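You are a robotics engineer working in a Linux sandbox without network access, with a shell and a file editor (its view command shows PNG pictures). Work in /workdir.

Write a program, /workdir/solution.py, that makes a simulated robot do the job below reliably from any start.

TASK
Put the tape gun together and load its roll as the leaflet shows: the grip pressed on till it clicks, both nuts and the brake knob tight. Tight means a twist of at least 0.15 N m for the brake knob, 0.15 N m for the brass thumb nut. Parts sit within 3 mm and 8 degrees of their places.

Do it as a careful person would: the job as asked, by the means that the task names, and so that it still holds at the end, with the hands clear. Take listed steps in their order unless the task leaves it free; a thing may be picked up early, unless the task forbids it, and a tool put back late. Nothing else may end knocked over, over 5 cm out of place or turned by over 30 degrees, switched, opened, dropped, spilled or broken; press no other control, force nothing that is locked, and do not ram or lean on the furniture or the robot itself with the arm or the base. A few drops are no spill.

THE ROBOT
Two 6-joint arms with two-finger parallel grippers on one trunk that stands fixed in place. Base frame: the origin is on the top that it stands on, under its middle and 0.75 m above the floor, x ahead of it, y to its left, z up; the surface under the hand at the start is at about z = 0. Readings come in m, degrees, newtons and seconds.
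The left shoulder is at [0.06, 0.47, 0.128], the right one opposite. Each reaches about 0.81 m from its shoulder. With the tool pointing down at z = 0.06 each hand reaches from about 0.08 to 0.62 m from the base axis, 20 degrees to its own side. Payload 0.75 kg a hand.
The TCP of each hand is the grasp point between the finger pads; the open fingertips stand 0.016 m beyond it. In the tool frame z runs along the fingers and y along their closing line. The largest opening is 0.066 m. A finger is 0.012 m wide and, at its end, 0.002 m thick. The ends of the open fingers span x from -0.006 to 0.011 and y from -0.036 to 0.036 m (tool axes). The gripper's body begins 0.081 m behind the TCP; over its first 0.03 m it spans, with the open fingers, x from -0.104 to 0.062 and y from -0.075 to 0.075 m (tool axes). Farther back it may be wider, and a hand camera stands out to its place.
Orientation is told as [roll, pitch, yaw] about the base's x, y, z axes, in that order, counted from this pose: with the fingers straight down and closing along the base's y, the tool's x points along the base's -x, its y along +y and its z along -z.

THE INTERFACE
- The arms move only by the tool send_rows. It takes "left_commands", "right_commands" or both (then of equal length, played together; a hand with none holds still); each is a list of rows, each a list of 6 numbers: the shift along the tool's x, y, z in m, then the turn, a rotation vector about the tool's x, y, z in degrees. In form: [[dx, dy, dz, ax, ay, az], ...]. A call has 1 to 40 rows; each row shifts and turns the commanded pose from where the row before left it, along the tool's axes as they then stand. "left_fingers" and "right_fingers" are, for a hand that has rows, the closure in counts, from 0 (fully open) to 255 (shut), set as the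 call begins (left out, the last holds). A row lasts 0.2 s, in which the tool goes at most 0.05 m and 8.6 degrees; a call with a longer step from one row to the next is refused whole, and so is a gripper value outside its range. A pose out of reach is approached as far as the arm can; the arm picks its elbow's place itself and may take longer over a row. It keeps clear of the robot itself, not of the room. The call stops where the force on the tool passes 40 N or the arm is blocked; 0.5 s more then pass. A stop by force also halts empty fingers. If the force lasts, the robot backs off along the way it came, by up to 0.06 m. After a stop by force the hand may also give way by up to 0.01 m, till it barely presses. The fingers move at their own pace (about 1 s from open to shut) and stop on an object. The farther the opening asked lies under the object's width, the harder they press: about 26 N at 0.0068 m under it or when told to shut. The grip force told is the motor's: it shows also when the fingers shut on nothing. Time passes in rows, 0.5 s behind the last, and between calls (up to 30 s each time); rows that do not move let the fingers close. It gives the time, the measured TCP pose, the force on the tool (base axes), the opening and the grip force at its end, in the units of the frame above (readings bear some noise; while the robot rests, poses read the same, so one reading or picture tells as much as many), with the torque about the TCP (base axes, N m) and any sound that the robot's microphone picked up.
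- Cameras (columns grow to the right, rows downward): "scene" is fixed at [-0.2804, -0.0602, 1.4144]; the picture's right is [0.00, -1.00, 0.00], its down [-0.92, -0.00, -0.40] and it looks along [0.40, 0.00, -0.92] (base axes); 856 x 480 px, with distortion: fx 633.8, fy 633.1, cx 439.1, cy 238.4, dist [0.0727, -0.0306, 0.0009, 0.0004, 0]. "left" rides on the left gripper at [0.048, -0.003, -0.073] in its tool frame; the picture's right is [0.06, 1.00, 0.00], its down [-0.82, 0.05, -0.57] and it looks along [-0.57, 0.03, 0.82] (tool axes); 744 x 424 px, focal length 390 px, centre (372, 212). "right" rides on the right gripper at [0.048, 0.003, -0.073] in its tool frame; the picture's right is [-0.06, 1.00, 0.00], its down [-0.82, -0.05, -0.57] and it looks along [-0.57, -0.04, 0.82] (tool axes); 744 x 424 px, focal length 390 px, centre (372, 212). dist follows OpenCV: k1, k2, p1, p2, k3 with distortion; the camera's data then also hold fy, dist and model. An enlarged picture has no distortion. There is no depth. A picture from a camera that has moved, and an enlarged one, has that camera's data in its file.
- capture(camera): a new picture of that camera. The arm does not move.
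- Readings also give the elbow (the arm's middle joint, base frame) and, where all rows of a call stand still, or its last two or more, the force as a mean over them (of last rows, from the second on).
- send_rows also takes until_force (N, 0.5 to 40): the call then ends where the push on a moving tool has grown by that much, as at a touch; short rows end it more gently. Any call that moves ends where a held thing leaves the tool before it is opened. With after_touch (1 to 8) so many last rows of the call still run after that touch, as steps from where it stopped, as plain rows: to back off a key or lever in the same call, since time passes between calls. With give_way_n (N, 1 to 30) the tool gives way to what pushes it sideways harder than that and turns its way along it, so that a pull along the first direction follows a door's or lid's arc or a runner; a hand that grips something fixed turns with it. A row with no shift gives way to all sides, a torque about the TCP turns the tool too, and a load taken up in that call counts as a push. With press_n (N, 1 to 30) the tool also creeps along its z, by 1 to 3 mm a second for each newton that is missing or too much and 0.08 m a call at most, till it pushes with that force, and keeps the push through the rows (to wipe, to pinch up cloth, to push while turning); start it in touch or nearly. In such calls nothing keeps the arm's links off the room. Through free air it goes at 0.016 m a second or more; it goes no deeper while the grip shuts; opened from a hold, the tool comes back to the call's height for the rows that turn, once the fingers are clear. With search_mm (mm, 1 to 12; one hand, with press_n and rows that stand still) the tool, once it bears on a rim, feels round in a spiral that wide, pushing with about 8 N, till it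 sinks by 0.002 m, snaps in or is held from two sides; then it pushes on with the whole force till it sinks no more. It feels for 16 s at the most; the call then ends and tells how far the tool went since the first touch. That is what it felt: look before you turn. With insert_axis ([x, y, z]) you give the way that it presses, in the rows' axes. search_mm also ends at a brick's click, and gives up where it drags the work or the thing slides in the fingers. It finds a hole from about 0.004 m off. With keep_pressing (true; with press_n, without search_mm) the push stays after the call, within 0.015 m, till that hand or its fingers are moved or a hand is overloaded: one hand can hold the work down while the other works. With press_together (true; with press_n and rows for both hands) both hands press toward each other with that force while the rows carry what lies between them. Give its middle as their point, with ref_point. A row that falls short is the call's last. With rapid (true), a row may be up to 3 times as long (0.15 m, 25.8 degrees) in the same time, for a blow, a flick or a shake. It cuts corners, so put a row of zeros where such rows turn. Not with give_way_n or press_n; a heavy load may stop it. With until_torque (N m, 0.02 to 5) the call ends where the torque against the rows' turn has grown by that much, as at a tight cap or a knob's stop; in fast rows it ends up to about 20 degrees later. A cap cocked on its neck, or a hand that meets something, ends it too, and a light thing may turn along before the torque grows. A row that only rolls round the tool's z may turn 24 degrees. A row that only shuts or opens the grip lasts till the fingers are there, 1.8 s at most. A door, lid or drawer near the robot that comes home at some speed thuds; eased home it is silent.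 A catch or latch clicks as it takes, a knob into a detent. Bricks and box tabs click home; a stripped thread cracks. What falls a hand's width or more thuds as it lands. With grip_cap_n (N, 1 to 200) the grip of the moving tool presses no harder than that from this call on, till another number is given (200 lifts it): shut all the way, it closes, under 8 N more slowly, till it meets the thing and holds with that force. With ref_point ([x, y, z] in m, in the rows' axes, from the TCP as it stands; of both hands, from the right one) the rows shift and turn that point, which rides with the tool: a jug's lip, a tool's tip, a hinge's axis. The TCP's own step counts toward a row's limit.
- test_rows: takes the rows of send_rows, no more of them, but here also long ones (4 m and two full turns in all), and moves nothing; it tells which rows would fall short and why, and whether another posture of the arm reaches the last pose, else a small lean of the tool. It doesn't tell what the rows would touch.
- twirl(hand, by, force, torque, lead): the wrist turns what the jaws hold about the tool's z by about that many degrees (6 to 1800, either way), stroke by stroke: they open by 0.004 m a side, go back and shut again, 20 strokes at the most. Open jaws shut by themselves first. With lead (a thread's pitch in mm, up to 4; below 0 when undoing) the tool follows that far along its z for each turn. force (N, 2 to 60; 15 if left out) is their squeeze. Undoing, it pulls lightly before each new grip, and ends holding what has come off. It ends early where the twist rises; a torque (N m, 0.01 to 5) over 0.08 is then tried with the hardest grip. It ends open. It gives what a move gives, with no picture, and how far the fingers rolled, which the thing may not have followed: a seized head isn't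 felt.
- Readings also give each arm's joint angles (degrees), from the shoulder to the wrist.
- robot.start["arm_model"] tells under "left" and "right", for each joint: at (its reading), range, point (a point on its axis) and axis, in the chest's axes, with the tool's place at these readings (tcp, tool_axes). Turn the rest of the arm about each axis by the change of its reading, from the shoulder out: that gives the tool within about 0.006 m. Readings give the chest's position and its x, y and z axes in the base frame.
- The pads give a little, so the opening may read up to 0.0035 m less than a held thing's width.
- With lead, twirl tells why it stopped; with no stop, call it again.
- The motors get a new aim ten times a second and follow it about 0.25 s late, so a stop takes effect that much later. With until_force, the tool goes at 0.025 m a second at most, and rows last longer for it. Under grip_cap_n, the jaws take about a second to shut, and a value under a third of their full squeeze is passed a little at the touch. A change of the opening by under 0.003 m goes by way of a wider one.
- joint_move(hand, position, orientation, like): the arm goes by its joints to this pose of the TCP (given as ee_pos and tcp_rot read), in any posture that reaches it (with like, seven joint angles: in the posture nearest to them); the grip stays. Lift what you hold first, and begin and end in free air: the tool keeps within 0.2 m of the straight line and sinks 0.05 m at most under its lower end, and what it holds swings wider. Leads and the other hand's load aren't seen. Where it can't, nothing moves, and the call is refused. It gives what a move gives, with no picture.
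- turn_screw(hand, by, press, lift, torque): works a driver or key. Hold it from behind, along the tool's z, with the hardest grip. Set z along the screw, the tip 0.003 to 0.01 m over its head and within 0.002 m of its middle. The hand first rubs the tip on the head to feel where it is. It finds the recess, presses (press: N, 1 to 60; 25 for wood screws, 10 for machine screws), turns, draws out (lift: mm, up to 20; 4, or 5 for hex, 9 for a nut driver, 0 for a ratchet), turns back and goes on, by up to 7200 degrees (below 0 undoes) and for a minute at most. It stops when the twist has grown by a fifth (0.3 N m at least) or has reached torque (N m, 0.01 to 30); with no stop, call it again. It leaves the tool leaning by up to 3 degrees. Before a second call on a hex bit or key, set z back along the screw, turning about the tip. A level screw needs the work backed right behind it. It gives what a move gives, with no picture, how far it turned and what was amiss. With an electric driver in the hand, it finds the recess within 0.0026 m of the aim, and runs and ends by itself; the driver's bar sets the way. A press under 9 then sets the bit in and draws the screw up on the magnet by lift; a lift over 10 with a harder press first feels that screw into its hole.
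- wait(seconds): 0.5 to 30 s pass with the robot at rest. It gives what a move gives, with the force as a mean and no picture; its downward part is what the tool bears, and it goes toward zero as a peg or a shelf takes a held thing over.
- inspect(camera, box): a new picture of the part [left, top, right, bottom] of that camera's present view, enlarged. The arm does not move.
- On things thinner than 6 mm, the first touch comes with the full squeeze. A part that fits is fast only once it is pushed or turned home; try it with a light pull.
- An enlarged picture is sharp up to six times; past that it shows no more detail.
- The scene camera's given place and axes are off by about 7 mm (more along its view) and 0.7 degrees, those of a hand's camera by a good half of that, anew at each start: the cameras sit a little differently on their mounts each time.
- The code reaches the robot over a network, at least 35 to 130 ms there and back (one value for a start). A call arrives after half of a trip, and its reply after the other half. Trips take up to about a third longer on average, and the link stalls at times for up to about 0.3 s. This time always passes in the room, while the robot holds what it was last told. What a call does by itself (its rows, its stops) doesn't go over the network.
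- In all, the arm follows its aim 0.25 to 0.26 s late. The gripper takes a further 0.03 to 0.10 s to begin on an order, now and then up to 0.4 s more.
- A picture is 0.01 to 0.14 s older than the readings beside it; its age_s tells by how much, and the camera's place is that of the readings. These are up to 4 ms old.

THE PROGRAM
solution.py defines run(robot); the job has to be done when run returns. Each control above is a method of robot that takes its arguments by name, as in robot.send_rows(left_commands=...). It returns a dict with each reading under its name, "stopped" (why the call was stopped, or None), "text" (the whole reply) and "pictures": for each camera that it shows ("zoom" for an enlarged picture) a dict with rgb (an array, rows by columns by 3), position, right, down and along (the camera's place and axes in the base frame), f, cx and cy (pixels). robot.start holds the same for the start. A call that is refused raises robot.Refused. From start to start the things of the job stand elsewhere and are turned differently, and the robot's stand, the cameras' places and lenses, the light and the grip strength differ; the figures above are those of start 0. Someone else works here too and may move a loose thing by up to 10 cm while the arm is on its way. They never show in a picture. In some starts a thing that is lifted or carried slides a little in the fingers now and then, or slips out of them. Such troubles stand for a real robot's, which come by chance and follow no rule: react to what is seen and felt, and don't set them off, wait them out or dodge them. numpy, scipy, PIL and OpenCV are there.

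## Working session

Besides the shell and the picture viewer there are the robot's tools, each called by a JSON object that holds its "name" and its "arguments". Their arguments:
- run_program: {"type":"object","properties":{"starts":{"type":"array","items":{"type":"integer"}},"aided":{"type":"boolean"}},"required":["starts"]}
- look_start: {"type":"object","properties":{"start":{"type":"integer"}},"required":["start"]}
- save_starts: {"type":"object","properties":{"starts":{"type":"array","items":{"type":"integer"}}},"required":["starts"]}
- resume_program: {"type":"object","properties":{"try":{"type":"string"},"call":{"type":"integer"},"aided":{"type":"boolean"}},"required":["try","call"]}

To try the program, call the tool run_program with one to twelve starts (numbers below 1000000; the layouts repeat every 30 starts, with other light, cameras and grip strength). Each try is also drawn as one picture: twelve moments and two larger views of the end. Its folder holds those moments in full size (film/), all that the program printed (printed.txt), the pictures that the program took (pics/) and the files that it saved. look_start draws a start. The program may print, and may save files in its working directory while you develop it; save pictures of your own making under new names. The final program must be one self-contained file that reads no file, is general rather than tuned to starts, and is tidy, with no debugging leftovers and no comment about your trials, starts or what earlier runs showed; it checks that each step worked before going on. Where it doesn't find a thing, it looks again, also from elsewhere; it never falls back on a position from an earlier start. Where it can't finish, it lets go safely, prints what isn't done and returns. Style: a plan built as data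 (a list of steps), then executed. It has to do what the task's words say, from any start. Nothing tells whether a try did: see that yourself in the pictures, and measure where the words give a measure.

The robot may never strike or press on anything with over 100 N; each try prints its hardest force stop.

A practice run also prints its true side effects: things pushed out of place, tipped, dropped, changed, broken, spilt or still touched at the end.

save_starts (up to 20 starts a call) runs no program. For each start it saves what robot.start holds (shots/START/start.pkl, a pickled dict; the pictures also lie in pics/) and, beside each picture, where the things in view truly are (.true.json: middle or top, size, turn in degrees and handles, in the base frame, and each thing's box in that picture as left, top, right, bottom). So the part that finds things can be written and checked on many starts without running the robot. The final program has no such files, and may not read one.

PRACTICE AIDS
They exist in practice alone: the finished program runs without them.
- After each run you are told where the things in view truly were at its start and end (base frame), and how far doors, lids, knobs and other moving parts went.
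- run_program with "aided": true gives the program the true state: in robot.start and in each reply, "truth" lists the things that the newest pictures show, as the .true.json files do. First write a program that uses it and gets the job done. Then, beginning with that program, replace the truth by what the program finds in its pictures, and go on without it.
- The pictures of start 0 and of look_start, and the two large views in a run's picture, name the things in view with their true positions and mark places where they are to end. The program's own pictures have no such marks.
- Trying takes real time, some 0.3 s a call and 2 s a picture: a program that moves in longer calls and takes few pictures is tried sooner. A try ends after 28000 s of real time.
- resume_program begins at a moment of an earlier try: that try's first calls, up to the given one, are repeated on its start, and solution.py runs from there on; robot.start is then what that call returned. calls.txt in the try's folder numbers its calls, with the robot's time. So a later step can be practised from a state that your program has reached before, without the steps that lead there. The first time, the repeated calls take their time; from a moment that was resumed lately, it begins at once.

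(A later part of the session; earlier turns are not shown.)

```bash
cd /workdir; cat dev/src/e_job.py
```

```text
# ------------------------------------------------------------------ parts

@dataclass
class Part:
    """A part's seat on the frame, the heights at which it meets an edge of its post, and its thread's pitch (mm)."""
    seat: tuple
    edges: tuple
    pitch: float = 0
    clicks: bool = False

    def drop(self, edge=0):
        """How far it goes down from an edge."""
        return (self.edges[edge] - self.seat[2]) * MM


@dataclass
class Hold:
    """How a shape is gripped (mm, degrees): its width there, the fingertips' height above its bottom, the
    hand's turn from the shape's, the spot gripped and how far along the tool's x that spot lies."""
    width: float
    tips: float
    yaw: float = 0
    spot: tuple = (0, 0)
    along: float = TIP_X / MM

    def grasps(self, leaning=False):
        """The poses that the tool may have in the shape's frame."""
        turns = [about_y(PICK_LEAN)] if leaning else [about_z(self.yaw * DEG), about_z(self.yaw * DEG + np.pi)]
        return [shift(*np.multiply([*self.spot, self.tips], MM)) @ turn @ shift(self.along * MM, 0, TIP_Z) @ DOWN
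                for turn in turns]


PARTS = {
    "grip": Part((135.5, 5, HANDLE_TOP), (PEG_TOP,), clicks=True),
    "guide roller": Part((*INNER_POST, PLATE_TOP), (STUD_TOP, SHOULDER_TOP)),
    "press roller": Part((*MIDDLE_POST, PLATE_TOP), (PIN_TOP, SHOULDER_TOP)),
    "wiper": Part((-5, -113, PLATE_TOP), (STUD_TOP, SHOULDER_TOP)),
    "side bar": Part((*MIDDLE_POST, SHOULDER_TOP), (STUD_TOP,)),
    "first nut": Part((*INNER_POST, SHOULDER_TOP + 6), (STUD_TOP,), pitch=1),
    "second nut": Part((*CORNER_POST, SHOULDER_TOP + 6), (STUD_TOP,), pitch=1),
    "washer": Part((0, 0, PLATE_TOP), (AXLE_TOP,)),
    "hub": Part((0, 0, 7.8), (AXLE_TOP,)),
    "roll": Part((0, 0, 10.8), (AXLE_TOP,)),
    "disc": Part((0, 0, 60.8), (AXLE_TOP,)),
    "spring": Part((0, 0, SPRING_SEAT), (AXLE_TOP,)),
    "knob": Part((0, 0, 83), (AXLE_TOP,), pitch=1.25),
}
HOLDS = {
    "grip": Hold(34, 3.5, along=-19),
    "guide roller": Hold(18, 32),
    "press roller": Hold(32, 32),
    "wiper": Hold(16.5, 32, yaw=90),
    "side bar": Hold(24.3, 1, yaw=34.6),
    "nut": Hold(24, 1.2, along=0),
    "washer": Hold(40, 0.3),
    "hub": Hold(22, 43.5),
    "roll": Hold(17, 33, spot=(0, 46.5)),
    "disc": Hold(24, 4.5),
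    "spring": Hold(14, 3),
    "knob": Hold(32, 3, yaw=90, along=0),
    "nut upside down": Hold(24, 3.3, spot=(-1.5, 0)),
    "nut on its side": Hold(24, 8.5, spot=(-2, 0)),
    "knob upside down": Hold(33, 3.5, spot=(-2, 0)),
    "knob on its side": Hold(34.5, 12, spot=(-2.5, 0)),
    "spring on its side": Hold(14, 3.5),
    "guide roller on its side": Hold(18, 5.5, spot=(16, 0)),
    "press roller on its side": Hold(32, 11, spot=(16, 0)),
    "wiper on its side": Hold(49.6, 5, spot=(14, 0)),
}

# A fallen part is taken with the hand leaning one way and set down with it leaning the other way.
PICK_LEAN, TURN_OVER = 32 * DEG, -78 * DEG
LEANING_RISE = 0.13
TRUNK = np.vstack([np.c_[circle(0.06), np.full(48, z)] for z in np.arange(0.02, 0.3, 0.04)])

# The fingertips on the grip: in its middle to press it on, and at its end, leaning out of the
# other hand's way, to hold the frame down.
FINGERTIPS = shift(z=TIP_Z) @ DOWN @ shift(x=-TIP_X)
GRIP_MIDDLE = shift(0.1355, 0.005, 0.032) @ FINGERTIPS
GRIP_END = shift(0.17, 0.005, 0.034) @ about_y(32 * DEG) @ FINGERTIPS
CLOSE_VIEWS = (0.18, -10, 15), (0.2, -55, 10), (0.22, 25, 25)
SEARCH_SPOTS = [*((x, y) for y in (-0.36, -0.22, -0.07, 0.07, 0.22, 0.36) for x in (0.2, 0.34)),
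                (0.04, -0.24), (0.04, 0.24)]
VANTAGES = np.array([(0, 0), (25, 0), (50, 0), (75, 0), (100, 0), (0, 50), (0, -50), (0, 90), (0, -90)]) * MM
NUDGES = np.array([(0, 0), (0, 0), (1, 0), (-0.5, 0.9), (-0.5, -0.9), (-1.3, 0), (0.7, 1.2), (0.7, -1.2)]) * MM
JIGGLES = np.vstack([NUDGES[:1], NUDGES, -0.6 * NUDGES[2:]])
TIGHT = 0.15           # N m
HOLD_DOWN = 18         # N
STROKE_END = 150 * DEG
TURNING_TIPS = 3.3 * MM


def nearer_hand(y):
    return "left" if y > 0 else "right"


def symmetries(name):
    return np.arange(0, 359 * DEG, shape_of(name).period or 15 * DEG)


def seats(name):
    """The part's possible poses on the frame."""
    return [shift(*np.multiply(PARTS[name].seat, MM)) @ about_z(turn) for turn in symmetries(name)]


def doubt(name, across, up, tilt, turn):
    """Standard deviations of a part's pose; the turn of a round part is never in question."""
    return sigmas(across, up, tilt, turn if shape_of(name).period else 0)


def hold_of(name):
    return HOLDS[kind_of(name)]


def above_tips(name):
    """How far the part stands up between the fingers that hold it."""
    return shape_of(name).height - hold_of(name).tips * MM


def finger_points(opening):
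    """Points on both fingers, in the tool's frame."""
    return np.array([(x, side * (opening / 2 / MM + y), 16 - up) for side in (-1, 1) for up in range(0, 61, 6)
                     for x in np.linspace(-1.7 - 0.354 * up, 8.4 + 0.2 * up, 4)
                     for y in (0.098 * up, 1.7 + 0.44 * up)]) * MM


# -------------------------------------------------------------------- job

class Job:
    def __init__(self, robot):
        self.world, self.arms, self.sounds = World(), {}, []
        for hand in HANDS:
            self.arms[hand] = Arm(robot, self.world, hand, self.arms, self.sounds)
        self.staying = set()      # hands that are parked or hold the frame
        self.disturbed = set()    # kinds of parts that may have fallen over
        self.last_seen, self.origin, self.failed_grips = {}, {}, []

    # ---- getting about

    def held_by(self, hand):
        return [name for name in self.world.things if self.world.parent(name) == hand]

    def outline(self, name):
        return moved(self.world.place(name), shape_of(name).points)

    def obstacles(self, but=None):
        """Points on all things that no hand holds."""
        return np.vstack([np.zeros((0, 3))] + [self.outline(name) for name in self.world.things
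                                               if name != but and self.world.parent(name) not in HANDS])

    def floor(self, hand, goal, start=None):
        """The least height of the tool at which it and its load pass over what stands on the way."""
        tool = self.arms[hand].tool()
        start = (tool if start is None else start)[:2, 3]
        fingers = moved(tool, finger_points(FULL_OPENING))
        own = np.vstack([fingers, *map(self.outline, self.held_by(hand))]) - tool[:3, 3]
        radius = 0.17 if max(lean(tool), lean(goal)) > 28 * DEG else np.hypot(*own.T[:2]).max() + 10 * MM
        way, points = goal[:2, 3] - start, self.obstacles()
        share = np.clip((points[:, :2] - start) @ way / (way @ way + 1e-9), 0, 1)
        apart = np.linalg.norm(points[:, :2] - start - share[:, None] * way, axis=1)
        return points[apart < radius, 2].max(initial=25 * MM) + 10 * MM - own[:, 2].min()

    def go(self, hand, goal, opening=None):
        self.park(OTHER[hand])
        self.staying.discard(hand)
        self.arms[hand].travel(goal, self.floor(hand, goal), opening)

    def park(self, hand):
        if hand not in self.staying:
            goal = shift(0.22, 0.36 * SIDE[hand], 0.24) @ DOWN
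            self.arms[hand].travel(goal, self.floor(hand, goal))
            self.staying.add(hand)

    def look_at(self, hand, point, away, yaw=0, pitch=20):
        """Takes a picture of a point from so far away, leaning toward the shoulder as far as the reach asks."""
        mount = self.world.mount(hand, self.world.mean)
        tool = about_z(yaw * DEG) @ about_y(pitch * DEG) @ DOWN
        tool = shift(*point - (tool @ mount @ shift(z=away))[:3, 3]) @ tool
        axis = np.cross((0, 0, 1), shoulder(hand) - point)
        for slant in np.arange(0, 45, 4) * DEG:
            goal = turned_about(point, slant * axis / np.linalg.norm(axis)) @ tool
            goal = at_height(goal, max(goal[2, 3], self.floor(hand, goal, goal) + SAG))
            if within_reach(hand, goal, elbow=42) and (goal[0, 3] > 0.12 or abs(goal[1, 3]) > 0.16):
                self.go(hand, goal, FULL_OPENING)
                return self.arms[hand].view()
        return None

    def views(self, hand, point, viewpoints):
        """Pictures of a point, one after the other, from those viewpoints that the arm reaches."""
        return filter(None, (self.look_at(hand, point, *viewpoint) for viewpoint in viewpoints))

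    # ---- finding things

    def assembly(self):
        return ["frame"] + [name for name in self.world.things if self.world.parent(name) == "frame"]

    def frame_middle(self):
        return (self.world.place("frame") @ shift(0.05, -0.05))[:3, 3]

    def calibrate(self, hand):
        """Learns the arm's and its camera's errors from the fingers and from views of the frame."""
        world, seen, fingers = self.world, 0, False
        for viewpoint in ((0.33, 0, 15), (0.27, 25, 0), (0.24, -25, 25), (0.25, -70, 10), (0.2, -30, 0),
                          (0.2, 15, 15), (0.3, -45, 20), (0.3, 10, 10), (0.24, -10, 5)):
            known = "frame" in world.things
            middle = self.frame_middle() if known else np.array([0.28, 0, 0])
            view = self.look_at(hand, middle, *viewpoint)
            if view is None:
                continue
            fingers |= bool(world.track(view, [hand], reach=6 if fingers else 30, share=0.85))
            if known:
                seen += bool(world.find(view, ["frame"], "frame", 0.06, 10 * DEG))
            else:
                seen += bool(world.discover(view, ["frame"], shift(*middle), 0.18))
            if seen >= 6 and fingers:
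                break
        if seen < 4 or not fingers:
            raise Trouble(f"the {hand} camera does not find the frame")

    def survey(self, hand):
        """Looks over this hand's side of the bench for the parts."""
        middle = np.array([0.28, 0.26 * SIDE[hand], 0.008])
        self.scan(self.look_at(hand, middle, 0.33, 0, 25), shift(*middle), 0.17)

    def scan(self, view, around, span, sought=None):
        """Forgets the loose parts that a picture fails to show, and looks in it for all that are missing."""
        world = self.world
        for name in [name for name in world.things if name != "frame" and world.parent(name) is None]:
            if distance(world.place(name), around) < span:
                fit = world.fit(view, [name], 8)
                if fit.visible[name] > 25 and not fit.shows(name, 0.5):
                    self.forget(name)
        for name in PARTS:
            if not self.guise(name) and (name == sought or kind_of(name) not in self.disturbed):
                self.spot(view, name, around, span)

    def spot(self, view, name, around, span):
        """Looks in a picture for a part, however it may have come to lie."""
        disturbed = kind_of(name) in self.disturbed
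        return self.world.discover(view, guises(name) if disturbed else [name], around, span, disturbed=disturbed)

    def guise(self, name):
        """The name under which a part is known, if it is."""
        return next((guise for guise in guises(name) if guise in self.world.things), None)

    def forget(self, name):
        self.last_seen[part_of(name)] = self.world.place(name)
        del self.world.things[name]

    def lose(self, name, why):
        """Forgets where a part is, so that it will be searched for, and returns the trouble."""
        self.forget(name)
        return Trouble(f"the {part_of(name)} {why}")

    def search(self, name):
        """Looks for a part on its post, round where it was last seen, then all over the bench."""
        last, spots = self.last_seen.get(name), SEARCH_SPOTS
        if last is not None:
            if distance(last, self.world.place("frame") @ seats(name)[0]) < 0.03 and self.search_post(name):
                return
            spots = [last[:2, 3]] + sorted(spots, key=lambda spot: np.linalg.norm(spot - last[:2, 3]))
        for away, yaw in ((0.27, 0), (0.22, -50)):
            for x, y in spots:
                view = self.look_at(nearer_hand(y), np.array([x, y, BOARD_TOP]), away, yaw, 25)
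                if view:
                    self.scan(view, shift(x, y, BOARD_TOP), 0.14, name)
                if self.guise(name) and self.identify(name):
                    return
        self.disturbed.add(kind_of(name))
        raise Trouble(f"the {name} is nowhere to be seen")

    def identify(self, name):
        """Looks at a part from close by till two pictures agree on how it lies; else forgets it.
        That shows best at a slant, but for the spring from straight above."""
        world, verdicts, pitches = self.world, [], (33, 15, -5) if name == "spring" else (-5, 15, -20)
        spot = world.place(self.guise(name))[:3, 3]
        viewpoints = [(0.17, yaw, pitch) for pitch in pitches for yaw in (0, -50, 40, -95, -25, -130, 100)]
        for view in islice(self.views(nearer_hand(spot[1]), spot, viewpoints), 5):
            found = self.spot(view, name, stance(world.place(self.guise(name))), 0.02)
            turn = heading(world.place(found))
            if found and any(other == found and abs(wrapped(turn - before, shape_of(found).period or DEG)) < 30 * DEG
                             for other, before in verdicts):
                return True
            verdicts.append((found, turn))
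            if [other for other, _ in verdicts] == [None] * 3:
                break
        del world.things[self.guise(name)]
        return False

    def search_post(self, name):
        """Looks from several sides whether a part is anywhere along its post."""
        world, seat, shape = self.world, seats(name)[0], shape_of(name)
        point = (world.place("frame") @ seat @ shift(z=shape.height / 2))[:3, 3]
        for view in self.views("left", point, CLOSE_VIEWS):
            self.sight_frame(view)
            for height in np.arange(0, PARTS[name].drop(), 4 * MM):
                world.put(name, "frame", shift(z=height) @ seat, doubt(name, 0.6, 2, 1, 20 if PARTS[name].pitch else 2))
                back = inverse(world.camera("left")) @ world.place(name)
                if name == "spring":
                    if world.coiled(view):
                        return True
                elif view.painted(back, shape.paint, np.zeros((1, 3)))[0] and world.track(view, [name], share=0.7):
                    return True
            del world.things[name]
        return False

    def sight_frame(self, view, far=False):
        """Takes in the frame, which a touch may have shifted (or someone, a long way), and what is on it.
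        Returns what shows."""
        world, outlined = self.world, [name for name in self.assembly() if name != "spring"]
        world.loosen("frame", sigmas(0.7, 0, 0, 0.4))
        shown = world.follow(view, outlined, sigmas(3.5, 0, 0, 2))
        if far and "frame" not in shown:
            world.loosen("frame", sigmas(40, 0, 0, 10))
            finds = (world.find(view, outlined, name, 0.12, 45 * DEG) for name in ("grip", "frame") if name in outlined)
< truncated lines 316-470 >
...ingers")
        return view

    def release(self, hand, name):
        arm = self.arms[hand]
        arm.play([shift(z=max(0, arm.push() - 5 * MM)) @ arm.aim])
        arm.set_fingers(arm.opening + 10 * MM)
        arm.lift(max(above_tips(name) + 0.02, self.floor(hand, arm.tool()) - arm.tool()[2, 3]), stride=0.02)
        arm.set_fingers(FULL_OPENING)

    def set_down(self, hand, name, ends):
        """Stands the held part on the bench."""
        arm, grasp = self.arms[hand], inverse(self.world.local(name))
        goal = ends[self.best_end(hand, name, grasp, ends, 0.02)[1]] @ grasp
        self.go(hand, shift(z=0.025) @ goal)
        arm.approach(shift(z=0.012) @ goal)
        arm.sink(goal, -2 * MM, 4 * MM)
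        place = at_height(levelled(self.world.place(name)), ends[0][2, 3])
        self.world.put(name, None, place, doubt(name, 1, 1.5, 1, 1))
        self.release(hand, name)

    def fetch(self, name, ends, rise, leaning=False):
        """Gets the part into a hand that can take it to one of the ends, if need be by way of a spare place."""
        cost, *way = self.best_grip(name, ends, rise, leaning)
        if cost == np.inf:
            spare = self.spare_places(name)
            cost, *way = self.best_grip(name, spare, 0.02)
            if cost < np.inf:
                self.pick(name, *way)
                self.set_down(way[0], name, spare)
                cost, *way = self.best_grip(name, ends, rise, leaning)
        if cost == np.inf:
            raise Trouble(f"no hand can take the {part_of(name)} from where it lies")
        self.pick(name, *way)
        return way[0]

    def turn_over(self, name):
        """Gives a fallen part a quarter turn toward standing upright."""
        turned = about_y(TURN_OVER) @ shift(z=-shape_of(name).height / 2)
        turned = shift(z=-moved(turned, shape_of(name).points)[:, 2].min()) @ turned
        ends = [place @ turned for place in self.turning_places(name)]
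        self.set_down(self.fetch(name, ends, 0, leaning=True), name, ends)
        self.forget(name)

    def retrieve(self, name):
        """Finds a part that has been lost from sight, and stands it up if it has fallen over."""
        for _ in range(4):
            if not self.guise(name):
                self.search(name)
            if self.guise(name) == name:
                return
            self.turn_over(self.guise(name))
        raise Trouble(f"the {name} does not stand up")

    # ---- putting a part on

    def vantages(self, hand, goal):
        """Poses near the goal, first those from which most of the frame shows past the fingers and their load."""
        world, arm, options = self.world, self.arms[hand], []
        for offset in VANTAGES:
            tool = goal @ shift(*offset)
            if offset.any():
                tool = at_height(tool, max(tool[2, 3], self.floor(hand, tool, goal) + 0.01))
            if within_reach(hand, tool, elbow=25) or not offset.any():
                world.read_tool[hand] = world.reading_for(hand, tool)
                edges = sum(world.visible_edges(arm.last_view, name, world.mean)[:, 9].sum() / (1 + (name == "grip"))
                            for name in self.assembly())
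                world.read_tool[hand] = arm.read
                options.append((min(edges, 90) - 100 * (edges < 25) - offset[0] * 300 - abs(offset[1]) * 700, tool))
        return [tool for _, tool in sorted(options, key=lambda option: -option[0])]

    def carried(self, name, seat, rise=0.0):
        """The tool's pose with its load so far above this seat."""
        return shift(z=rise) @ self.world.place("frame") @ seat @ inverse(self.world.local(name))

    def bring_over(self, hand, name, seat):
        """Takes the held part to just above its post."""
        arm, drop = self.arms[hand], PARTS[name].drop()
        for vantage in self.vantages(hand, self.carried(name, seat, drop + 0.03))[:3]:
            self.go(hand, vantage)
            if self.sight_frame(self.sight_load(hand, name)):
                break
        else:
            raise Trouble("the frame is not where it was")
        above = self.carried(name, seat, drop + 0.025)
        if distance(arm.tool(), above) > 0.012:
            arm.approach(at_height(above, max(arm.tool()[2, 3], above[2, 3])))
        arm.approach(self.carried(name, seat, drop + 0.012))

    def ease_past(self, hand, name, seat, edge):
        """Lowers the held part past an edge so high above its seat; if it lands on it, tries close by."""
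        arm, past = self.arms[hand], edge - (2 * MM if PARTS[name].pitch else min(5 * MM, edge / 2))
        for nudge in NUDGES:
            self.sight_frame(self.sight_load(hand, name))
            spot = shift(*nudge) @ seat
            if arm.miss(self.carried(name, spot, edge + 0.005))[0][2] < -2 * MM:
                arm.approach(self.carried(name, spot, edge + 0.005))
            arm.settle(self.carried(name, spot, edge + 0.004), across=0.5 * MM, up=2.2 * MM)
            hover = arm.aim
            if arm.sink(self.carried(name, spot), past, 3 * MM) <= past + 0.7 * MM:
                return spot
            arm.play([shift(z=0.009) @ hover])
        raise Trouble(f"the {name} does not go onto its post")

    def lower(self, hand, name, seat):
        """Takes the part down its post and returns its height above the seat. If it catches on the
        ledge under a thread, it is shaken on the spot and then with a bias to one side after another."""
        arm, part = self.arms[hand], PARTS[name]
        for edge in range(len(part.edges)):
            spot = self.ease_past(hand, name, seat, part.drop(edge))
        height = arm.sink(self.carried(name, spot), 0.5 * MM, 2 * MM if part.pitch else 10 * MM)
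        for nudge in JIGGLES:
            if height < 5 * MM or part.pitch or part.clicks:
                return height
            lighter = max(0, arm.push()) + 2 * MM * (arm.support() > 8)
            arm.shake(arm.steered(self.carried(name, shift(*nudge) @ spot), lighter, gain=1.6))
            height = arm.sink(self.carried(name, spot), 0.5 * MM, 6 * MM)
        if height > 9 * MM:
            raise Trouble(f"the {name} sticks on its post")
        return height

    def latched(self):
        return [sound for sound in self.sounds if sound in ("snap", "click", "pop")][-1:] not in ([], ["pop"])

    def touch_grip(self, spot):
        """Sets the right hand's fingertips on the grip."""
        arm = self.arms["right"]
        self.go("right", shift(z=0.04) @ self.world.place("frame") @ spot, FULL_OPENING)
        if "grip" not in self.sight_frame(arm.view()):
            raise Trouble("the grip does not show on the handle")
        top = self.world.place("frame") @ spot
        arm.set_fingers(10 * MM)
        arm.approach(shift(z=0.012) @ top)
        if abs(arm.sink(top, -6 * MM, 3 * MM)) > 5.5 * MM:
            raise Trouble("the fingers do not meet the grip")

    def press_grip(self):
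        """Presses on the grip, unless it has clicked and not come loose since."""
        if self.latched():
            return
        arm = self.arms["right"]
        self.touch_grip(GRIP_MIDDLE)
        for force in (15, 25):
            if not self.latched():
                arm.send([STILL] * 8, press_n=force)
        arm.lift(0.035)
        arm.set_fingers(FULL_OPENING)
        if not self.latched():
            raise Trouble("the grip does not click")

    def mount(self, name):
        """Takes a part to its seat and lets go; one with a thread is only started on it. Returns the hand."""
        world, part = self.world, PARTS[name]
        ends = [world.place("frame") @ seat for seat in seats(name)]
        hand = self.fetch(name, ends, part.drop() + 0.02)
        arm = self.arms[hand]
        seat = seats(name)[self.best_end(hand, name, inverse(world.local(name)), ends, part.drop() + 0.015)[1]]
        self.bring_over(hand, name, seat)
        height, held = self.lower(hand, name, seat), world.local(name)
        turn = STROKE_END - arm.wrist() if part.pitch else 0
        place = shift(z=height) @ seat @ about_z(-turn) if part.pitch else seat
        world.put(name, "frame", place, doubt(name, 0.6, 2, 1, 3))
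        if turn:
            arm.play([arm.aim @ held @ about_z(-angle) @ inverse(held) for angle in np.arange(0, turn, 7.5 * DEG)])
        self.release(hand, name)
        return hand

    def fit(self, name):
        self.retrieve(name)
        hand = "left" if name in self.assembly() and self.in_place(name, screwed_down=False) else self.mount(name)
        if PARTS[name].clicks and not self.latched():
            self.press_grip()
            hand = "right"
        self.check(hand, name)

    # ---- tightening

    def hold_frame(self):
        """The right hand holds the frame down on the bench, so that it cannot turn along."""
        self.touch_grip(GRIP_END)
        self.arms["right"].bear_down(HOLD_DOWN)
        self.staying.add("right")

    def over(self, name, yaw, rise=0.0):
        """The tool's pose for turning a part, or so far above it."""
        return upright(self.world.place(name)[:3, 3], yaw) @ shift(z=TURNING_TIPS + TIP_Z + rise) @ DOWN

    def take_anew(self, name, wrist):
        """The left hand lets go of the part, turns to about this angle of the wrist and grips it again.
        Any stop takes away the right hand's push, so that is renewed."""
        world, arm, hold, period = self.world, self.arms["left"], hold_of(name), shape_of(name).period
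        arm.set_fingers((hold.width + 13) * MM)
        if self.arms["right"].unpressed is None:
            self.arms["right"].bear_down(HOLD_DOWN)
        world.loosen(name, doubt(name, 0.1, 0.7, 0.2, 3))
        if name not in self.sight_frame(arm.view()):
            raise Trouble(f"the {name} is not where it was")
        if abs(self.arms["right"].miss(world.place("frame") @ GRIP_END)[0][2] + 1.5 * MM) > 6.5 * MM:
            raise Trouble("the right hand has slipped off the grip")
        angle = wrist - arm.wrist()
        if period:
            angle += wrapped(heading(arm.tool()) - angle - heading(world.place(name)) - hold.yaw * DEG, period)
        arm.roll(angle)
        goal = self.over(name, heading(arm.tool()))
        arm.settle(goal, across=1.1 * MM, up=1.5 * MM, tries=6)
        arm.sink(goal, 2.2 * MM, 3 * MM)
        arm.relax()
        arm.set_fingers(0)
        if not self.grips("left", name):
            raise Trouble(f"the {name} was missed by the fingers")

    def turn(self, name, angle, **options):
        """Turns the gripped part down its thread; tells whether the whole turn was made."""
        world = self.world
        loose = world.local(name)[2, 3] / MM - PARTS[name].seat[2] > 3
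        turned = self.arms["left"].roll(angle, stride=(20 if loose else 8.5) * DEG, **options)
        parent, base = world.things[name]
        world.things[name] = parent, shift(z=-turned / (2 * np.pi) * PARTS[name].pitch * MM) @ base @ about_z(-turned)
        return turned == angle

    def snug_up(self, name, friction):
        """Turns in small steps till the twist is ample, or is enough and the fingers slip. Returns it."""
        self.take_anew(name, -40 * DEG)
        twists = [0.0]
        for _ in range(14):
            self.turn(name, 3 * DEG)
            twists.append(self.arms["left"].twist() - friction)
            most = np.mean(sorted(twists)[-2:])
            if most > 1.4 * TIGHT or most > max(1.2 * TIGHT, twists[-1] + 0.07):
                break
        return most

    def screw_down(self, name):
        """Turns a part stroke by stroke till it stops, then snugs it up with as many as three grips."""
        arm, free_twists, yaw = self.arms["left"], [0.05], heading(self.world.place("frame"))
        for _ in range(round(PARTS[name].drop() / MM / PARTS[name].pitch * 1.3) + 4):
            self.take_anew(name, -135 * DEG)
            if abs(wrapped(heading(self.world.place("frame")) - yaw)) > 8 * DEG:
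                raise Trouble("the frame turns along")
            if self.turn(name, STROKE_END - arm.wrist(), until_torque=0.8 * TIGHT):
                free_twists.append(arm.twist())
                continue
            twists = [self.snug_up(name, np.median(free_twists))]
            while len(twists) < 3 and 0.5 * TIGHT < max(twists) < 1.25 * TIGHT:
                twists.append(self.snug_up(name, np.median(free_twists)))
            if max(twists) > 1.1 * TIGHT:
                return
        raise Trouble(f"the {name} does not come tight")

    def tighten(self, name):
        """The left hand screws a part down while the right one keeps the frame from turning along."""
        arm = self.arms["left"]
        if name not in self.assembly():
            self.fit(name)
        self.hold_frame()
        self.go("left", self.over(name, -20 * DEG, 0.045), FULL_OPENING)
        if name not in self.sight_frame(arm.view()):
            raise self.lose(name, "does not show on its thread")
        arm.set_fingers((hold_of(name).width + 13) * MM)
        arm.approach(self.over(name, -20 * DEG, above_tips(name) + 0.008))
        arm.sink(self.over(name, -20 * DEG), 4 * MM, 6 * MM)
        self.screw_down(name)
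        self.raise_hands()
        self.world.loosen(name, doubt(name, 0.1, 1, 0.2, 10))
        self.check("left", name, screwed_down=True)

    # ---- winding up

    def raise_hands(self):
        """Opens and lifts each hand that carries nothing."""
        for hand in ("left", "right"):
            arm = self.arms[hand]
            arm.ease_off()
            for name in self.held_by(hand):
                if arm.opening < 3 * MM:
                    self.lose(name, "has slipped out")
            if not self.held_by(hand) and arm.read[2, 3] < 0.16:
                arm.set_fingers(arm.opening + 12 * MM)
                arm.lift(0.04)
                arm.set_fingers(FULL_OPENING)
                self.staying.discard(hand)

    def unload(self):
        for hand in HANDS:
            for name in self.held_by(hand):
                self.set_down(hand, name, self.spare_places(name))

    def recover(self):
        self.raise_hands()
        for arm in self.arms.values():
            arm.aim_known = False
        if "frame" in self.world.things:
            self.locate_frame()
        self.unload()

    def inspect(self, hand):
        """Looks the finished tape gun over."""
        self.press_grip()
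        shown = set()
        for view in self.views(hand, self.frame_middle() + (0, 0, 0.04), ((0.24, 0, 15), (0.24, -50, 10))):
            shown.update(self.sight_frame(view))
        wrong = [name for name in PARTS if name in shown and not self.in_place(name, screwed_down=True)]
        if wrong or "frame" not in shown:
            raise Trouble(f"not in place: {', '.join(wrong) or 'frame'}")

    def withdraw(self):
        self.raise_hands()
        self.unload()
        for hand in HANDS:
            self.park(hand)
```

```bash
cd /workdir; cat dev/src/f_plan.py; cat dev/raw.py
```

```text
# ------------------------------------------------------------------- plan

@dataclass
class Step:
    title: str
    action: object
    subject: str


PLAN = [
    Step("measure the right arm's errors", Job.calibrate, "right"),
    Step("look over the right side", Job.survey, "right"),
    Step("measure the left arm's errors", Job.calibrate, "left"),
    Step("look over the left side", Job.survey, "left"),
    Step("press the grip on", Job.fit, "grip"),
    Step("put the guide roller on", Job.fit, "guide roller"),
    Step("put the press roller on", Job.fit, "press roller"),
    Step("put the wiper on", Job.fit, "wiper"),
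    Step("put the side bar on", Job.fit, "side bar"),
    Step("start the first nut", Job.fit, "first nut"),
    Step("tighten the first nut", Job.tighten, "first nut"),
    Step("start the second nut", Job.fit, "second nut"),
    Step("tighten the second nut", Job.tighten, "second nut"),
    Step("put the brake washer on", Job.fit, "washer"),
    Step("put the hub on", Job.fit, "hub"),
    Step("load the roll", Job.fit, "roll"),
    Step("put the retaining disc on", Job.fit, "disc"),
    Step("put the brake spring on", Job.fit, "spring"),
    Step("start the brake knob", Job.fit, "knob"),
    Step("tighten the brake knob", Job.tighten, "knob"),
    Step("look the tape gun over", Job.inspect, "left"),
]
TRIES = 8


def carry_out(job, step, troubles):
    """Tries a step till it works; tells whether it did."""
    for attempt in range(TRIES):
        try:
            if attempt:
                job.recover()
            step.action(job, step.subject)
            return True
        except troubles as trouble:
            print(f"{step.title}: {trouble}")
    return False


def run(robot):
    job, troubles, remaining = Job(robot), (Trouble, robot.Refused), list(PLAN)
    while remaining and carry_out(job, remaining[0], troubles):
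        remaining.pop(0)
    try:
        job.withdraw()
    except troubles as trouble:
        print(f"withdrawing the hands: {trouble}")
    print("Not done: " + "; ".join(step.title for step in remaining) if remaining else "The tape gun is together.")
exec(open('/workdir/dev/chk.py').read())
ims=[]
for a in sys.argv[2:]:
    if ':' in a: run,a=a.split(':')
    im=bright(load_view(run,int(a))); cv2.putText(im,f'{run[-2:]}:{a}',(5,415),0,0.6,(255,255,255),1); s=float(sys.argv[1]); ims.append(cv2.resize(im,None,fx=s,fy=s,interpolation=cv2.INTER_AREA))
grid(ims,int(1560/(744*s)))
```

```bash
cd /workdir; sed -n 312,475p dev/src/e_job.py
```

```text
        shown = world.follow(view, outlined, sigmas(3.5, 0, 0, 2))
        if far and "frame" not in shown:
            world.loosen("frame", sigmas(40, 0, 0, 10))
            finds = (world.find(view, outlined, name, 0.12, 45 * DEG) for name in ("grip", "frame") if name in outlined)
            shown = next(filter(None, finds), [])
        return shown + ["spring"] if shown and "spring" in self.assembly() and world.coiled(view) else shown

    def seek_frame(self, view):
        return self.sight_frame(view, far=True)

    def locate_frame(self):
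        for hand in [hand for hand in HANDS if not self.held_by(hand)]:
            views = self.views(hand, self.frame_middle(), ((0.27, 0, 20), (0.33, -35, 15), (0.33, 20, 10)))
            if any(map(self.seek_frame, views)):
                return
        raise Trouble("the frame is nowhere to be seen")

    def in_place(self, name, screwed_down):
        """Whether the part, as last seen, sits on its seat or, not yet screwed down, on its thread."""
        part, local = PARTS[name], self.world.local(name)
        off = local[:3, 3] - np.multiply(part.seat, MM)
        highest = part.drop() if part.pitch and not screwed_down else 2.5 * MM
        return np.linalg.norm(off[:2]) < 2.5 * MM and -3 * MM < off[2] < highest and lean(local) < 5 * DEG

    def check(self, hand, name, screwed_down=False):
        """Sees that a mounted part is in place, if need be from several sides."""
        point = (self.world.place(name) @ shift(z=shape_of(name).height / 2))[:3, 3]
        seen = False
        for shown in chain([self.sight_frame(self.arms[hand].view())],
                           map(self.seek_frame, self.views(hand, point, CLOSE_VIEWS))):
            seen |= name in shown
            if name in shown and self.in_place(name, screwed_down):
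                return
        raise Trouble(f"the {name} is off its seat") if seen else self.lose(name, "does not show on the frame")

    # ---- choosing a grip

    def possible(self, hand, tool, name, rise):
        """Whether the arm reaches this pose and so far above it, and a leaning gripper's body has room there."""
        if lean(tool) > 20 * DEG:
            x, y, z = moved(inverse(tool), np.vstack([TRUNK, self.obstacles(name)])).T
            if ((x > -0.112) & (x < 0.07) & (np.abs(y) < 0.083) & (z < -0.073)).any():
                return False
            rise = LEANING_RISE
        return within_reach(hand, tool) and within_reach(hand, shift(z=rise) @ tool)

    def awkwardness(self, hand, tool, name, opening, rise):
        """The cost of a pose of the tool: infinite if impossible, high near other things or facing the window."""
        if not self.possible(hand, tool, name, rise):
            return np.inf
        points, gap = moved(tool, finger_points(opening)), 1.0
        for other in self.world.things:
            if other != name and self.world.parent(other) not in HANDS:
                local = moved(inverse(self.world.place(other)), points)
                for planes in shape_of(other).solids:
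                    beside = planes[np.abs(planes[:, 2]) < 0.5]
                    under = local[local[:, 2] < -planes[planes[:, 2].argmax(), 3] - 0.5 * MM]
                    gap = (under @ beside[:, :3].T + beside[:, 3]).max(1).min(initial=gap)
        body = moved(tool, np.array([(x, y, -0.081) for x in (-0.104, 0.062) for y in (-0.075, 0.075)]))
        near_leaflet = (body[:, 0] - 0.5 * body[:, 2]).max() - 0.40
        yaw = heading(tool) / DEG
        failures = sum(distance(tool, failed) < 0.015 and abs(wrapped(yaw - heading(failed) / DEG, 180)) < 40
                       for failed in self.failed_grips)
        return (abs(wrapped(yaw + 10, 360)) + 3 * max(0, 60 - abs(wrapped(yaw - 95, 360))) + 300 * failures
                + 60 * max(0, 8 - gap / MM) + 10 * max(0, near_leaflet / MM))

    def best_end(self, hand, name, grasp, ends, rise):
        """The cheapest of these poses for a part held so: its cost and its index."""
        opening = (hold_of(name).width + 10) * MM
        costs = [self.awkwardness(hand, end @ grasp, name, opening, rise) for end in ends]
        return min(zip(costs, range(len(costs))), default=(np.inf, 0))

    def best_grip(self, name, ends, rise, leaning=False):
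        """The cheapest way to take the part to one of these poses: cost, hand, the part's turn and the grasp."""
        starts = [stance(self.world.place(name)) @ about_z(turn) for turn in symmetries(name)]
        options = []
        for hand in HANDS:
            for grasp in hold_of(name).grasps(leaning):
                cost, start = self.best_end(hand, name, grasp, starts, 0.04)
                options.append((cost + self.best_end(hand, name, grasp, ends, rise)[0],
                                hand, symmetries(name)[start], grasp))
        return min(options, key=lambda option: option[0])

    def turning_places(self, name):
        """Free poses between the boards and the robot at which a hand can lean either way."""
        others = self.obstacles(name)[:, :2]
        spots = [(x, y * SIDE[hand]) for hand in HANDS for x in (0.08, 0.05) for y in (0.2, 0.24, 0.16)]
        places = [upright((*spot, 0), yaw * DEG) for spot in spots for yaw in range(-180, 180, 15)
                  if np.linalg.norm(others - spot, axis=1).min() > 0.05]
        return [place for place in places
                if all(self.possible(nearer_hand(place[1, 3]), place @ about_y(angle) @ FINGERTIPS, name, 0)
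                       for angle in (PICK_LEAN, PICK_LEAN + TURN_OVER))]

    def spare_places(self, name):
        """Free poses on the bench, by the frame, that both hands reach; for a large part, where it came from."""
        if name != part_of(name):
            return self.turning_places(name)
        others = self.obstacles(name)[:, :2]

        def room(spot):
            reached = all(within_reach(hand, shift(*spot, 0.1) @ DOWN) for hand in HANDS)
            return reached * min(np.linalg.norm(others - spot, axis=1).min(), 0.07) - 0.1 * abs(spot[1])

        spots = [(x, y) for x in np.arange(0.17, 0.4, 0.01) for y in np.arange(-0.07, 0.075, 0.01)]
        spot = max(spots, key=room)
        place = upright((*spot, 0), heading(self.world.place("frame")))
        if room(spot) < shape_of(name).radius + 5 * MM:
            place = self.origin.get(name, place)
        return [place @ about_z(turn) for turn in symmetries(name)]

    # ---- handling

    def pick(self, name, hand, turn, grasp):
        world, arm, hold = self.world, self.arms[hand], hold_of(name)
        opening, clear = min((hold.width + 12) * MM, FULL_OPENING), above_tips(name)
        world.put(name, None, world.place(name) @ about_z(turn), resting(name))

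        def goal(rise=0.0):
            return shift(z=rise) @ stance(world.place(name)) @ grasp

        def require(condition, why="is not where it was"):
            if not condition:
                self.failed_grips.append(goal())
                raise self.lose(name, why)

        self.go(hand, goal(clear + 0.04), FULL_OPENING)
        require(world.discover(arm.view(), [name], stance(world.place(name)), 0.02, 15 * DEG, name in self.disturbed))
        arm.approach(goal(clear + 0.012))
        require(name in world.track(arm.view(), [name, hand]))
        self.disturbed.add(kind_of(name))
        arm.set_fingers(opening)
        arm.approach(goal(clear + 0.006))
        arm.sink(goal(), 5 * MM, 8 * MM)
        require(world.track(arm.view(), [name]))
        arm.settle(goal(), across=0.8 * MM, up=1.2 * MM)
        if arm.miss(goal())[0][2] > -3 * MM:
            arm.set_fingers(0)
        require(self.grips(hand, name), "was missed by the fingers")
        self.origin.setdefault(name, levelled(world.place(name)))
        local = inverse(arm.tool()) @ world.place(name)
        local = shift(y=-moved(local, np.array([*hold.spot, hold.tips]) * MM)[1]) @ local
        world.put(name, hand, local, doubt(name, 0.8, 0.8, 1.2, 2))
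        arm.lift(0.025)
        self.sight_load(hand, name)

    def grips(self, hand, name):
        return abs(self.arms[hand].opening / MM + 1.5 - hold_of(name).width) < 3.5

    def sight_load(self, hand, name):
        """Looks how the part lies in the fingers, and returns the picture. Coils blend with what shows
        behind them, so after the first look a spring is watched only for sliding down."""
        world, view, held = self.world, self.arms[hand].view(), self.grips(hand, name)
        if held and part_of(name) == "spring":
            world.follow(view, [name], doubt(name, 0, 3, 0, 0))
            world.put(name, hand, world.local(name), doubt(name, 0, 0.5, 0, 0))
            return view
        world.loosen(name, doubt(name, 0.3, 0.3, 0.5, 0.3))
        if not (held and world.follow(view, [name], doubt(name, 2, 3.5, 4, 3))):
            raise Trouble(f"the {part_of(name)} has slipped in the fingers")
        return view

    def release(self, hand, name):
        arm = self.arms[hand]
        arm.play([shift(z=max(0, arm.push() - 5 * MM)) @ arm.aim])
```

View /workdir/runs/037_start116/film.png

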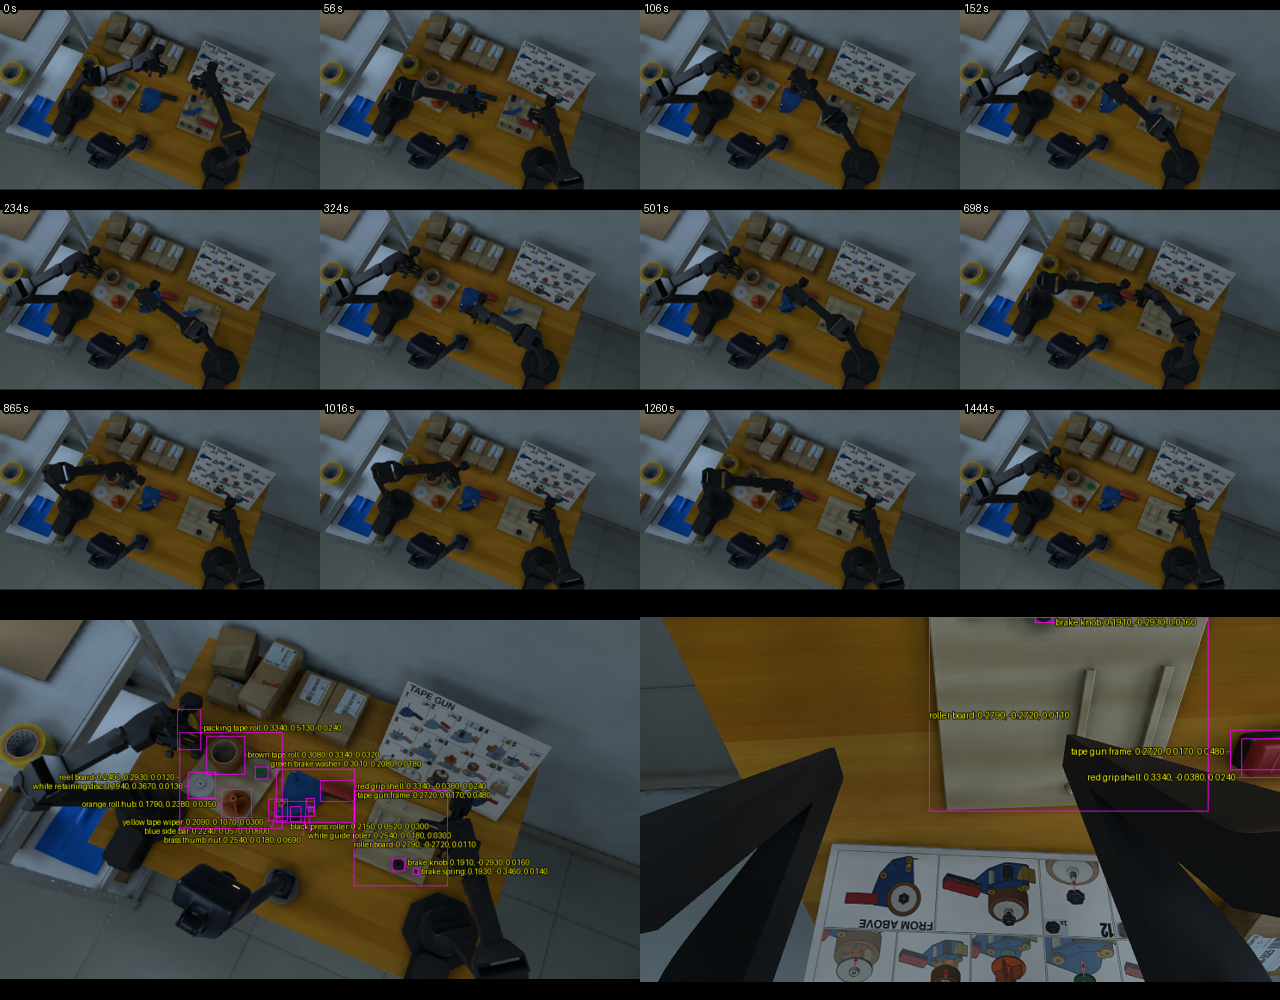

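```bash
cd /workdir; cat dev/chk.py | head -40; grep -n "capture" runs/037_start116/calls.txt | awk '{print $1}' | wc -l; ls runs/037_start116/pics/*.png | wc -l; sed -n 480,620p runs/037_start116/calls.txt | awk '{printf "%s:%s:%s ", $1,$2,substr($4,1,4)}'; echo; ls runs/037_start116/pics/*.png | xargs -n1 basename | tr '\n' ' ' | sed 's/.png//g' | cut -c1-4000
```

```text
"""offline helpers: replay a picture of a run against the state saved before a step"""
exec(open('/workdir/dev/core.py').read())
def load_world(run, k):
    w = World(); vars(w).update(pickle.load(open(f'/workdir/runs/{run}/state_{k}.pkl', 'rb'))[0]); return w
def load_view(run, call, opening=FULL_OPENING):
    calls = [int(l.split()[0]) for l in open(f'/workdir/runs/{run}/calls.txt') if 'capture' in l]
    fs = sorted((f for f in glob.glob(f'/workdir/runs/{run}/pics/*.json') if '/000_' not in f and 'true' not in f), key=lambda f: int(f.split('/')[-1].split('_')[0]))
    f = fs[calls.index(call)]; p = json.load(open(f)); p['rgb'] = cv2.imread(f[:-4] + 'png')[..., ::-1]
    return View(f.split('_')[-1][:-5], p, opening)
def bright(v): return (255 * np.clip(v.image / 190, 0, 1) ** 0.7).astype('uint8')
def recs(run):
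    out = []
    with open(f'/workdir/runs/{run}/rec.pkl', 'rb') as f:
        while True:
            try: out.append(pickle.load(f))
            except EOFError: return out
def rec_world(r):
    w = World(); vars(w).update(r[4]); w.spread = np.zeros((len(w.mean),) * 2); return w
def crop(w, v, name, half=16, size=190, dots=True, label=''):
    rel = inverse(w.camera(v.hand)) @ w.place(name); c = moved(rel, np.array([[0, 0, shape_of(name).height / 2]]))[0]
    p = v.pixels(c); k = size / 2 / (half * MM * v.focus / c[2])
    im = cv2.warpAffine(bright(v), np.array([[k, 0, size / 2 - k * (p[0] - .5)], [0, k, size / 2 - k * (p[1] - .5)]]), (size, size), flags=cv2.INTER_CUBIC)
    rows = w.visible_edges(v, name, w.mean)
    if dots and len(rows):
        _, px, n = v.project(rel, rows); f = v.find_edges(px, n, rows[:, 6:9], 2.5)
        for q, e in zip(px, f): cv2.circle(im, tuple((((q - p) * k + size / 2) * 8).round().astype(int)), 8, (0, 255, 0) if abs(e) < 1.2 else (255, 0, 255), -1, cv2.LINE_AA, 3)
    cv2.putText(im, label, (2, size - 4), 0, 0.4, (255, 255, 255), 1); return im
def grid(ims, n):
    ims = ims + [ims[0] * 0] * (-len(ims) % n); cv2.imwrite('/tmp/s.png', np.vstack([np.hstack(ims[i:i + n]) for i in range(0, len(ims), n)])[..., ::-1])
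import functools
recs = functools.lru_cache(None)(recs)
@functools.lru_cache(None)
def states(run): return sorted(((lambda s: (s[3], s[0]))(pickle.load(open(f, 'rb'))) for f in glob.glob(f'/workdir/runs/{run}/state_*.pkl')), key=lambda s: s[0])
def world_at(run, call):
    """the world as it was just before this picture, with approximate spread"""
    r = [r for r in recs(run) if r[0] < call][-1]; w = rec_world(copy.deepcopy(r)); s = [s for n, s in states(run) if n < call][-1]
    n = min(len(s["mean"]), len(w.mean)); w.spread = np.eye(len(w.mean)) * 1e-7; w.spread[:n, :n] = s["spread"][:n, :n]; return w
def pick_cases(kind, runs):
    out = []
    for run in runs:
163
166
480:733.9:send 481:734.7:join 482:734.8:capt 483:736.1:send 484:736.2:capt 485:737.5:send 486:738.5:send 487:739.7:send 488:740.7:send 489:740.8:capt 490:741.9:send 491:744.3:send 492:745.3:send 493:747.1:send 494:747.2:capt 495:748.5:send 496:751.2:send 497:752.2:send 498:753.2:send 499:754.2:send 500:755.2:send 501:756.2:send 502:757.2:send 503:758.2:send 504:760.0:send 505:761.2:send 506:764.7:send 507:768.7:send 508:768.8:capt 509:770.2:send 510:770.2:capt 511:771.5:send 512:772.5:send 513:773.7:send 514:774.8:send 515:774.9:capt 516:775.9:send 517:778.3:send 518:780.7:send 519:783.1:send 520:785.5:send 521:787.9:send 522:790.3:send 523:792.8:send 524:794.1:send 525:795.5:send 526:796.5:send 527:796.6:capt 528:798.3:send 529:800.9:send 530:801.9:send 531:803.4:send 532:805.5:send 533:807.0:send 534:808.0:send 535:811.0:send 536:811.9:join 537:815.5:send 538:816.3:join 539:816.4:capt 540:820.2:send 541:823.2:send 542:823.3:capt 543:826.3:send 544:826.4:capt 545:832.3:send 546:832.4:capt 547:835.3:send 548:835.4:capt 549:848.1:send 550:848.2:capt 551:852.0:send 552:852.1:capt 553:853.6:send 554:858.0:send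 555:858.1:capt 556:864.6:send 557:864.7:capt 558:866.6:send 559:875.2:send 560:876.6:send 561:876.7:capt 562:878.0:send 563:878.8:send 564:880.8:send 565:881.6:send 566:882.6:send 567:887.2:send 568:888.0:join 569:891.6:send 570:892.5:join 571:892.6:capt 572:896.4:send 573:899.3:send 574:899.4:capt 575:913.0:send 576:913.0:capt 577:916.9:send 578:917.0:capt 579:921.8:send 580:921.9:capt 581:928.3:send 582:928.4:capt 583:933.3:send 584:933.4:capt 585:937.6:send 586:937.7:capt 587:939.3:send 588:939.4:capt 589:940.7:send 590:941.7:send 591:942.9:send 592:944.1:send 593:945.1:send 594:945.2:capt 595:946.2:send 596:948.6:send 597:951.0:send 598:953.4:send 599:955.8:send 600:958.3:send 601:959.5:send 602:960.5:send 603:961.5:send 604:963.3:send 605:964.8:send 606:965.8:send 607:969.3:send 608:970.1:join 609:973.7:send 610:974.5:join 611:974.6:capt 612:978.4:send 613:980.8:send 614:981.0:capt 615:994.4:send 616:994.5:capt 617:998.4:send 618:998.5:capt 619:1000.5:send 620:1004.9:send 
000_left 000_right 000_scene 006_right 009_right 011_right 014_right 016_right 019_right 021_right 025_left 028_left 030_left 033_left 035_left 038_left 040_left 044_right 047_right 054_right 064_right 068_right 071_right 091_right 094_right 097_right 106_right 110_right 114_right 116_right 128_right 153_right 155_right 157_right 166_right 175_right 179_right 182_right 194_right 224_right 226_right 228_right 237_right 249_right 263_left 265_left 273_left 282_left 286_left 288_left 304_left 326_left 330_right 332_right 337_right 341_right 344_right 346_right 366_right 368_right 371_right 376_right 383_right 386_right 388_right 407_right 410_right 422_left 429_left 434_left 444_left 456_left 462_left 468_left 475_left 484_left 493_left 525_left 531_right 533_right 538_right 543_right 557_left 559_left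 565_left 577_left 590_right 593_left 595_left 597_left 599_left 601_left 603_left 606_left 609_left 613_left 623_right 626_left 629_left 631_left 633_left 635_left 637_left 639_left 641_left 647_left 665_right 668_left 670_left 672_left 675_left 677_left 680_left 690_right 693_left 695_left 697_left 699_left 701_left 704_left 706_left 708_left 714_left 731_right 734_left 737_left 739_left 741_left 743_left 745_left 747_left 753_left 769_right 773_left 775_left 777_left 779_left 781_left 783_left 785_left 787_left 789_left 791_left 794_left 796_left 798_left 800_left 802_left 805_left 807_left 817_right 820_left 823_left 825_left 827_left 829_left 831_left 833_left 836_left 838_left 840_left 842_left 846_left 848_left 850_left 856_left 
```

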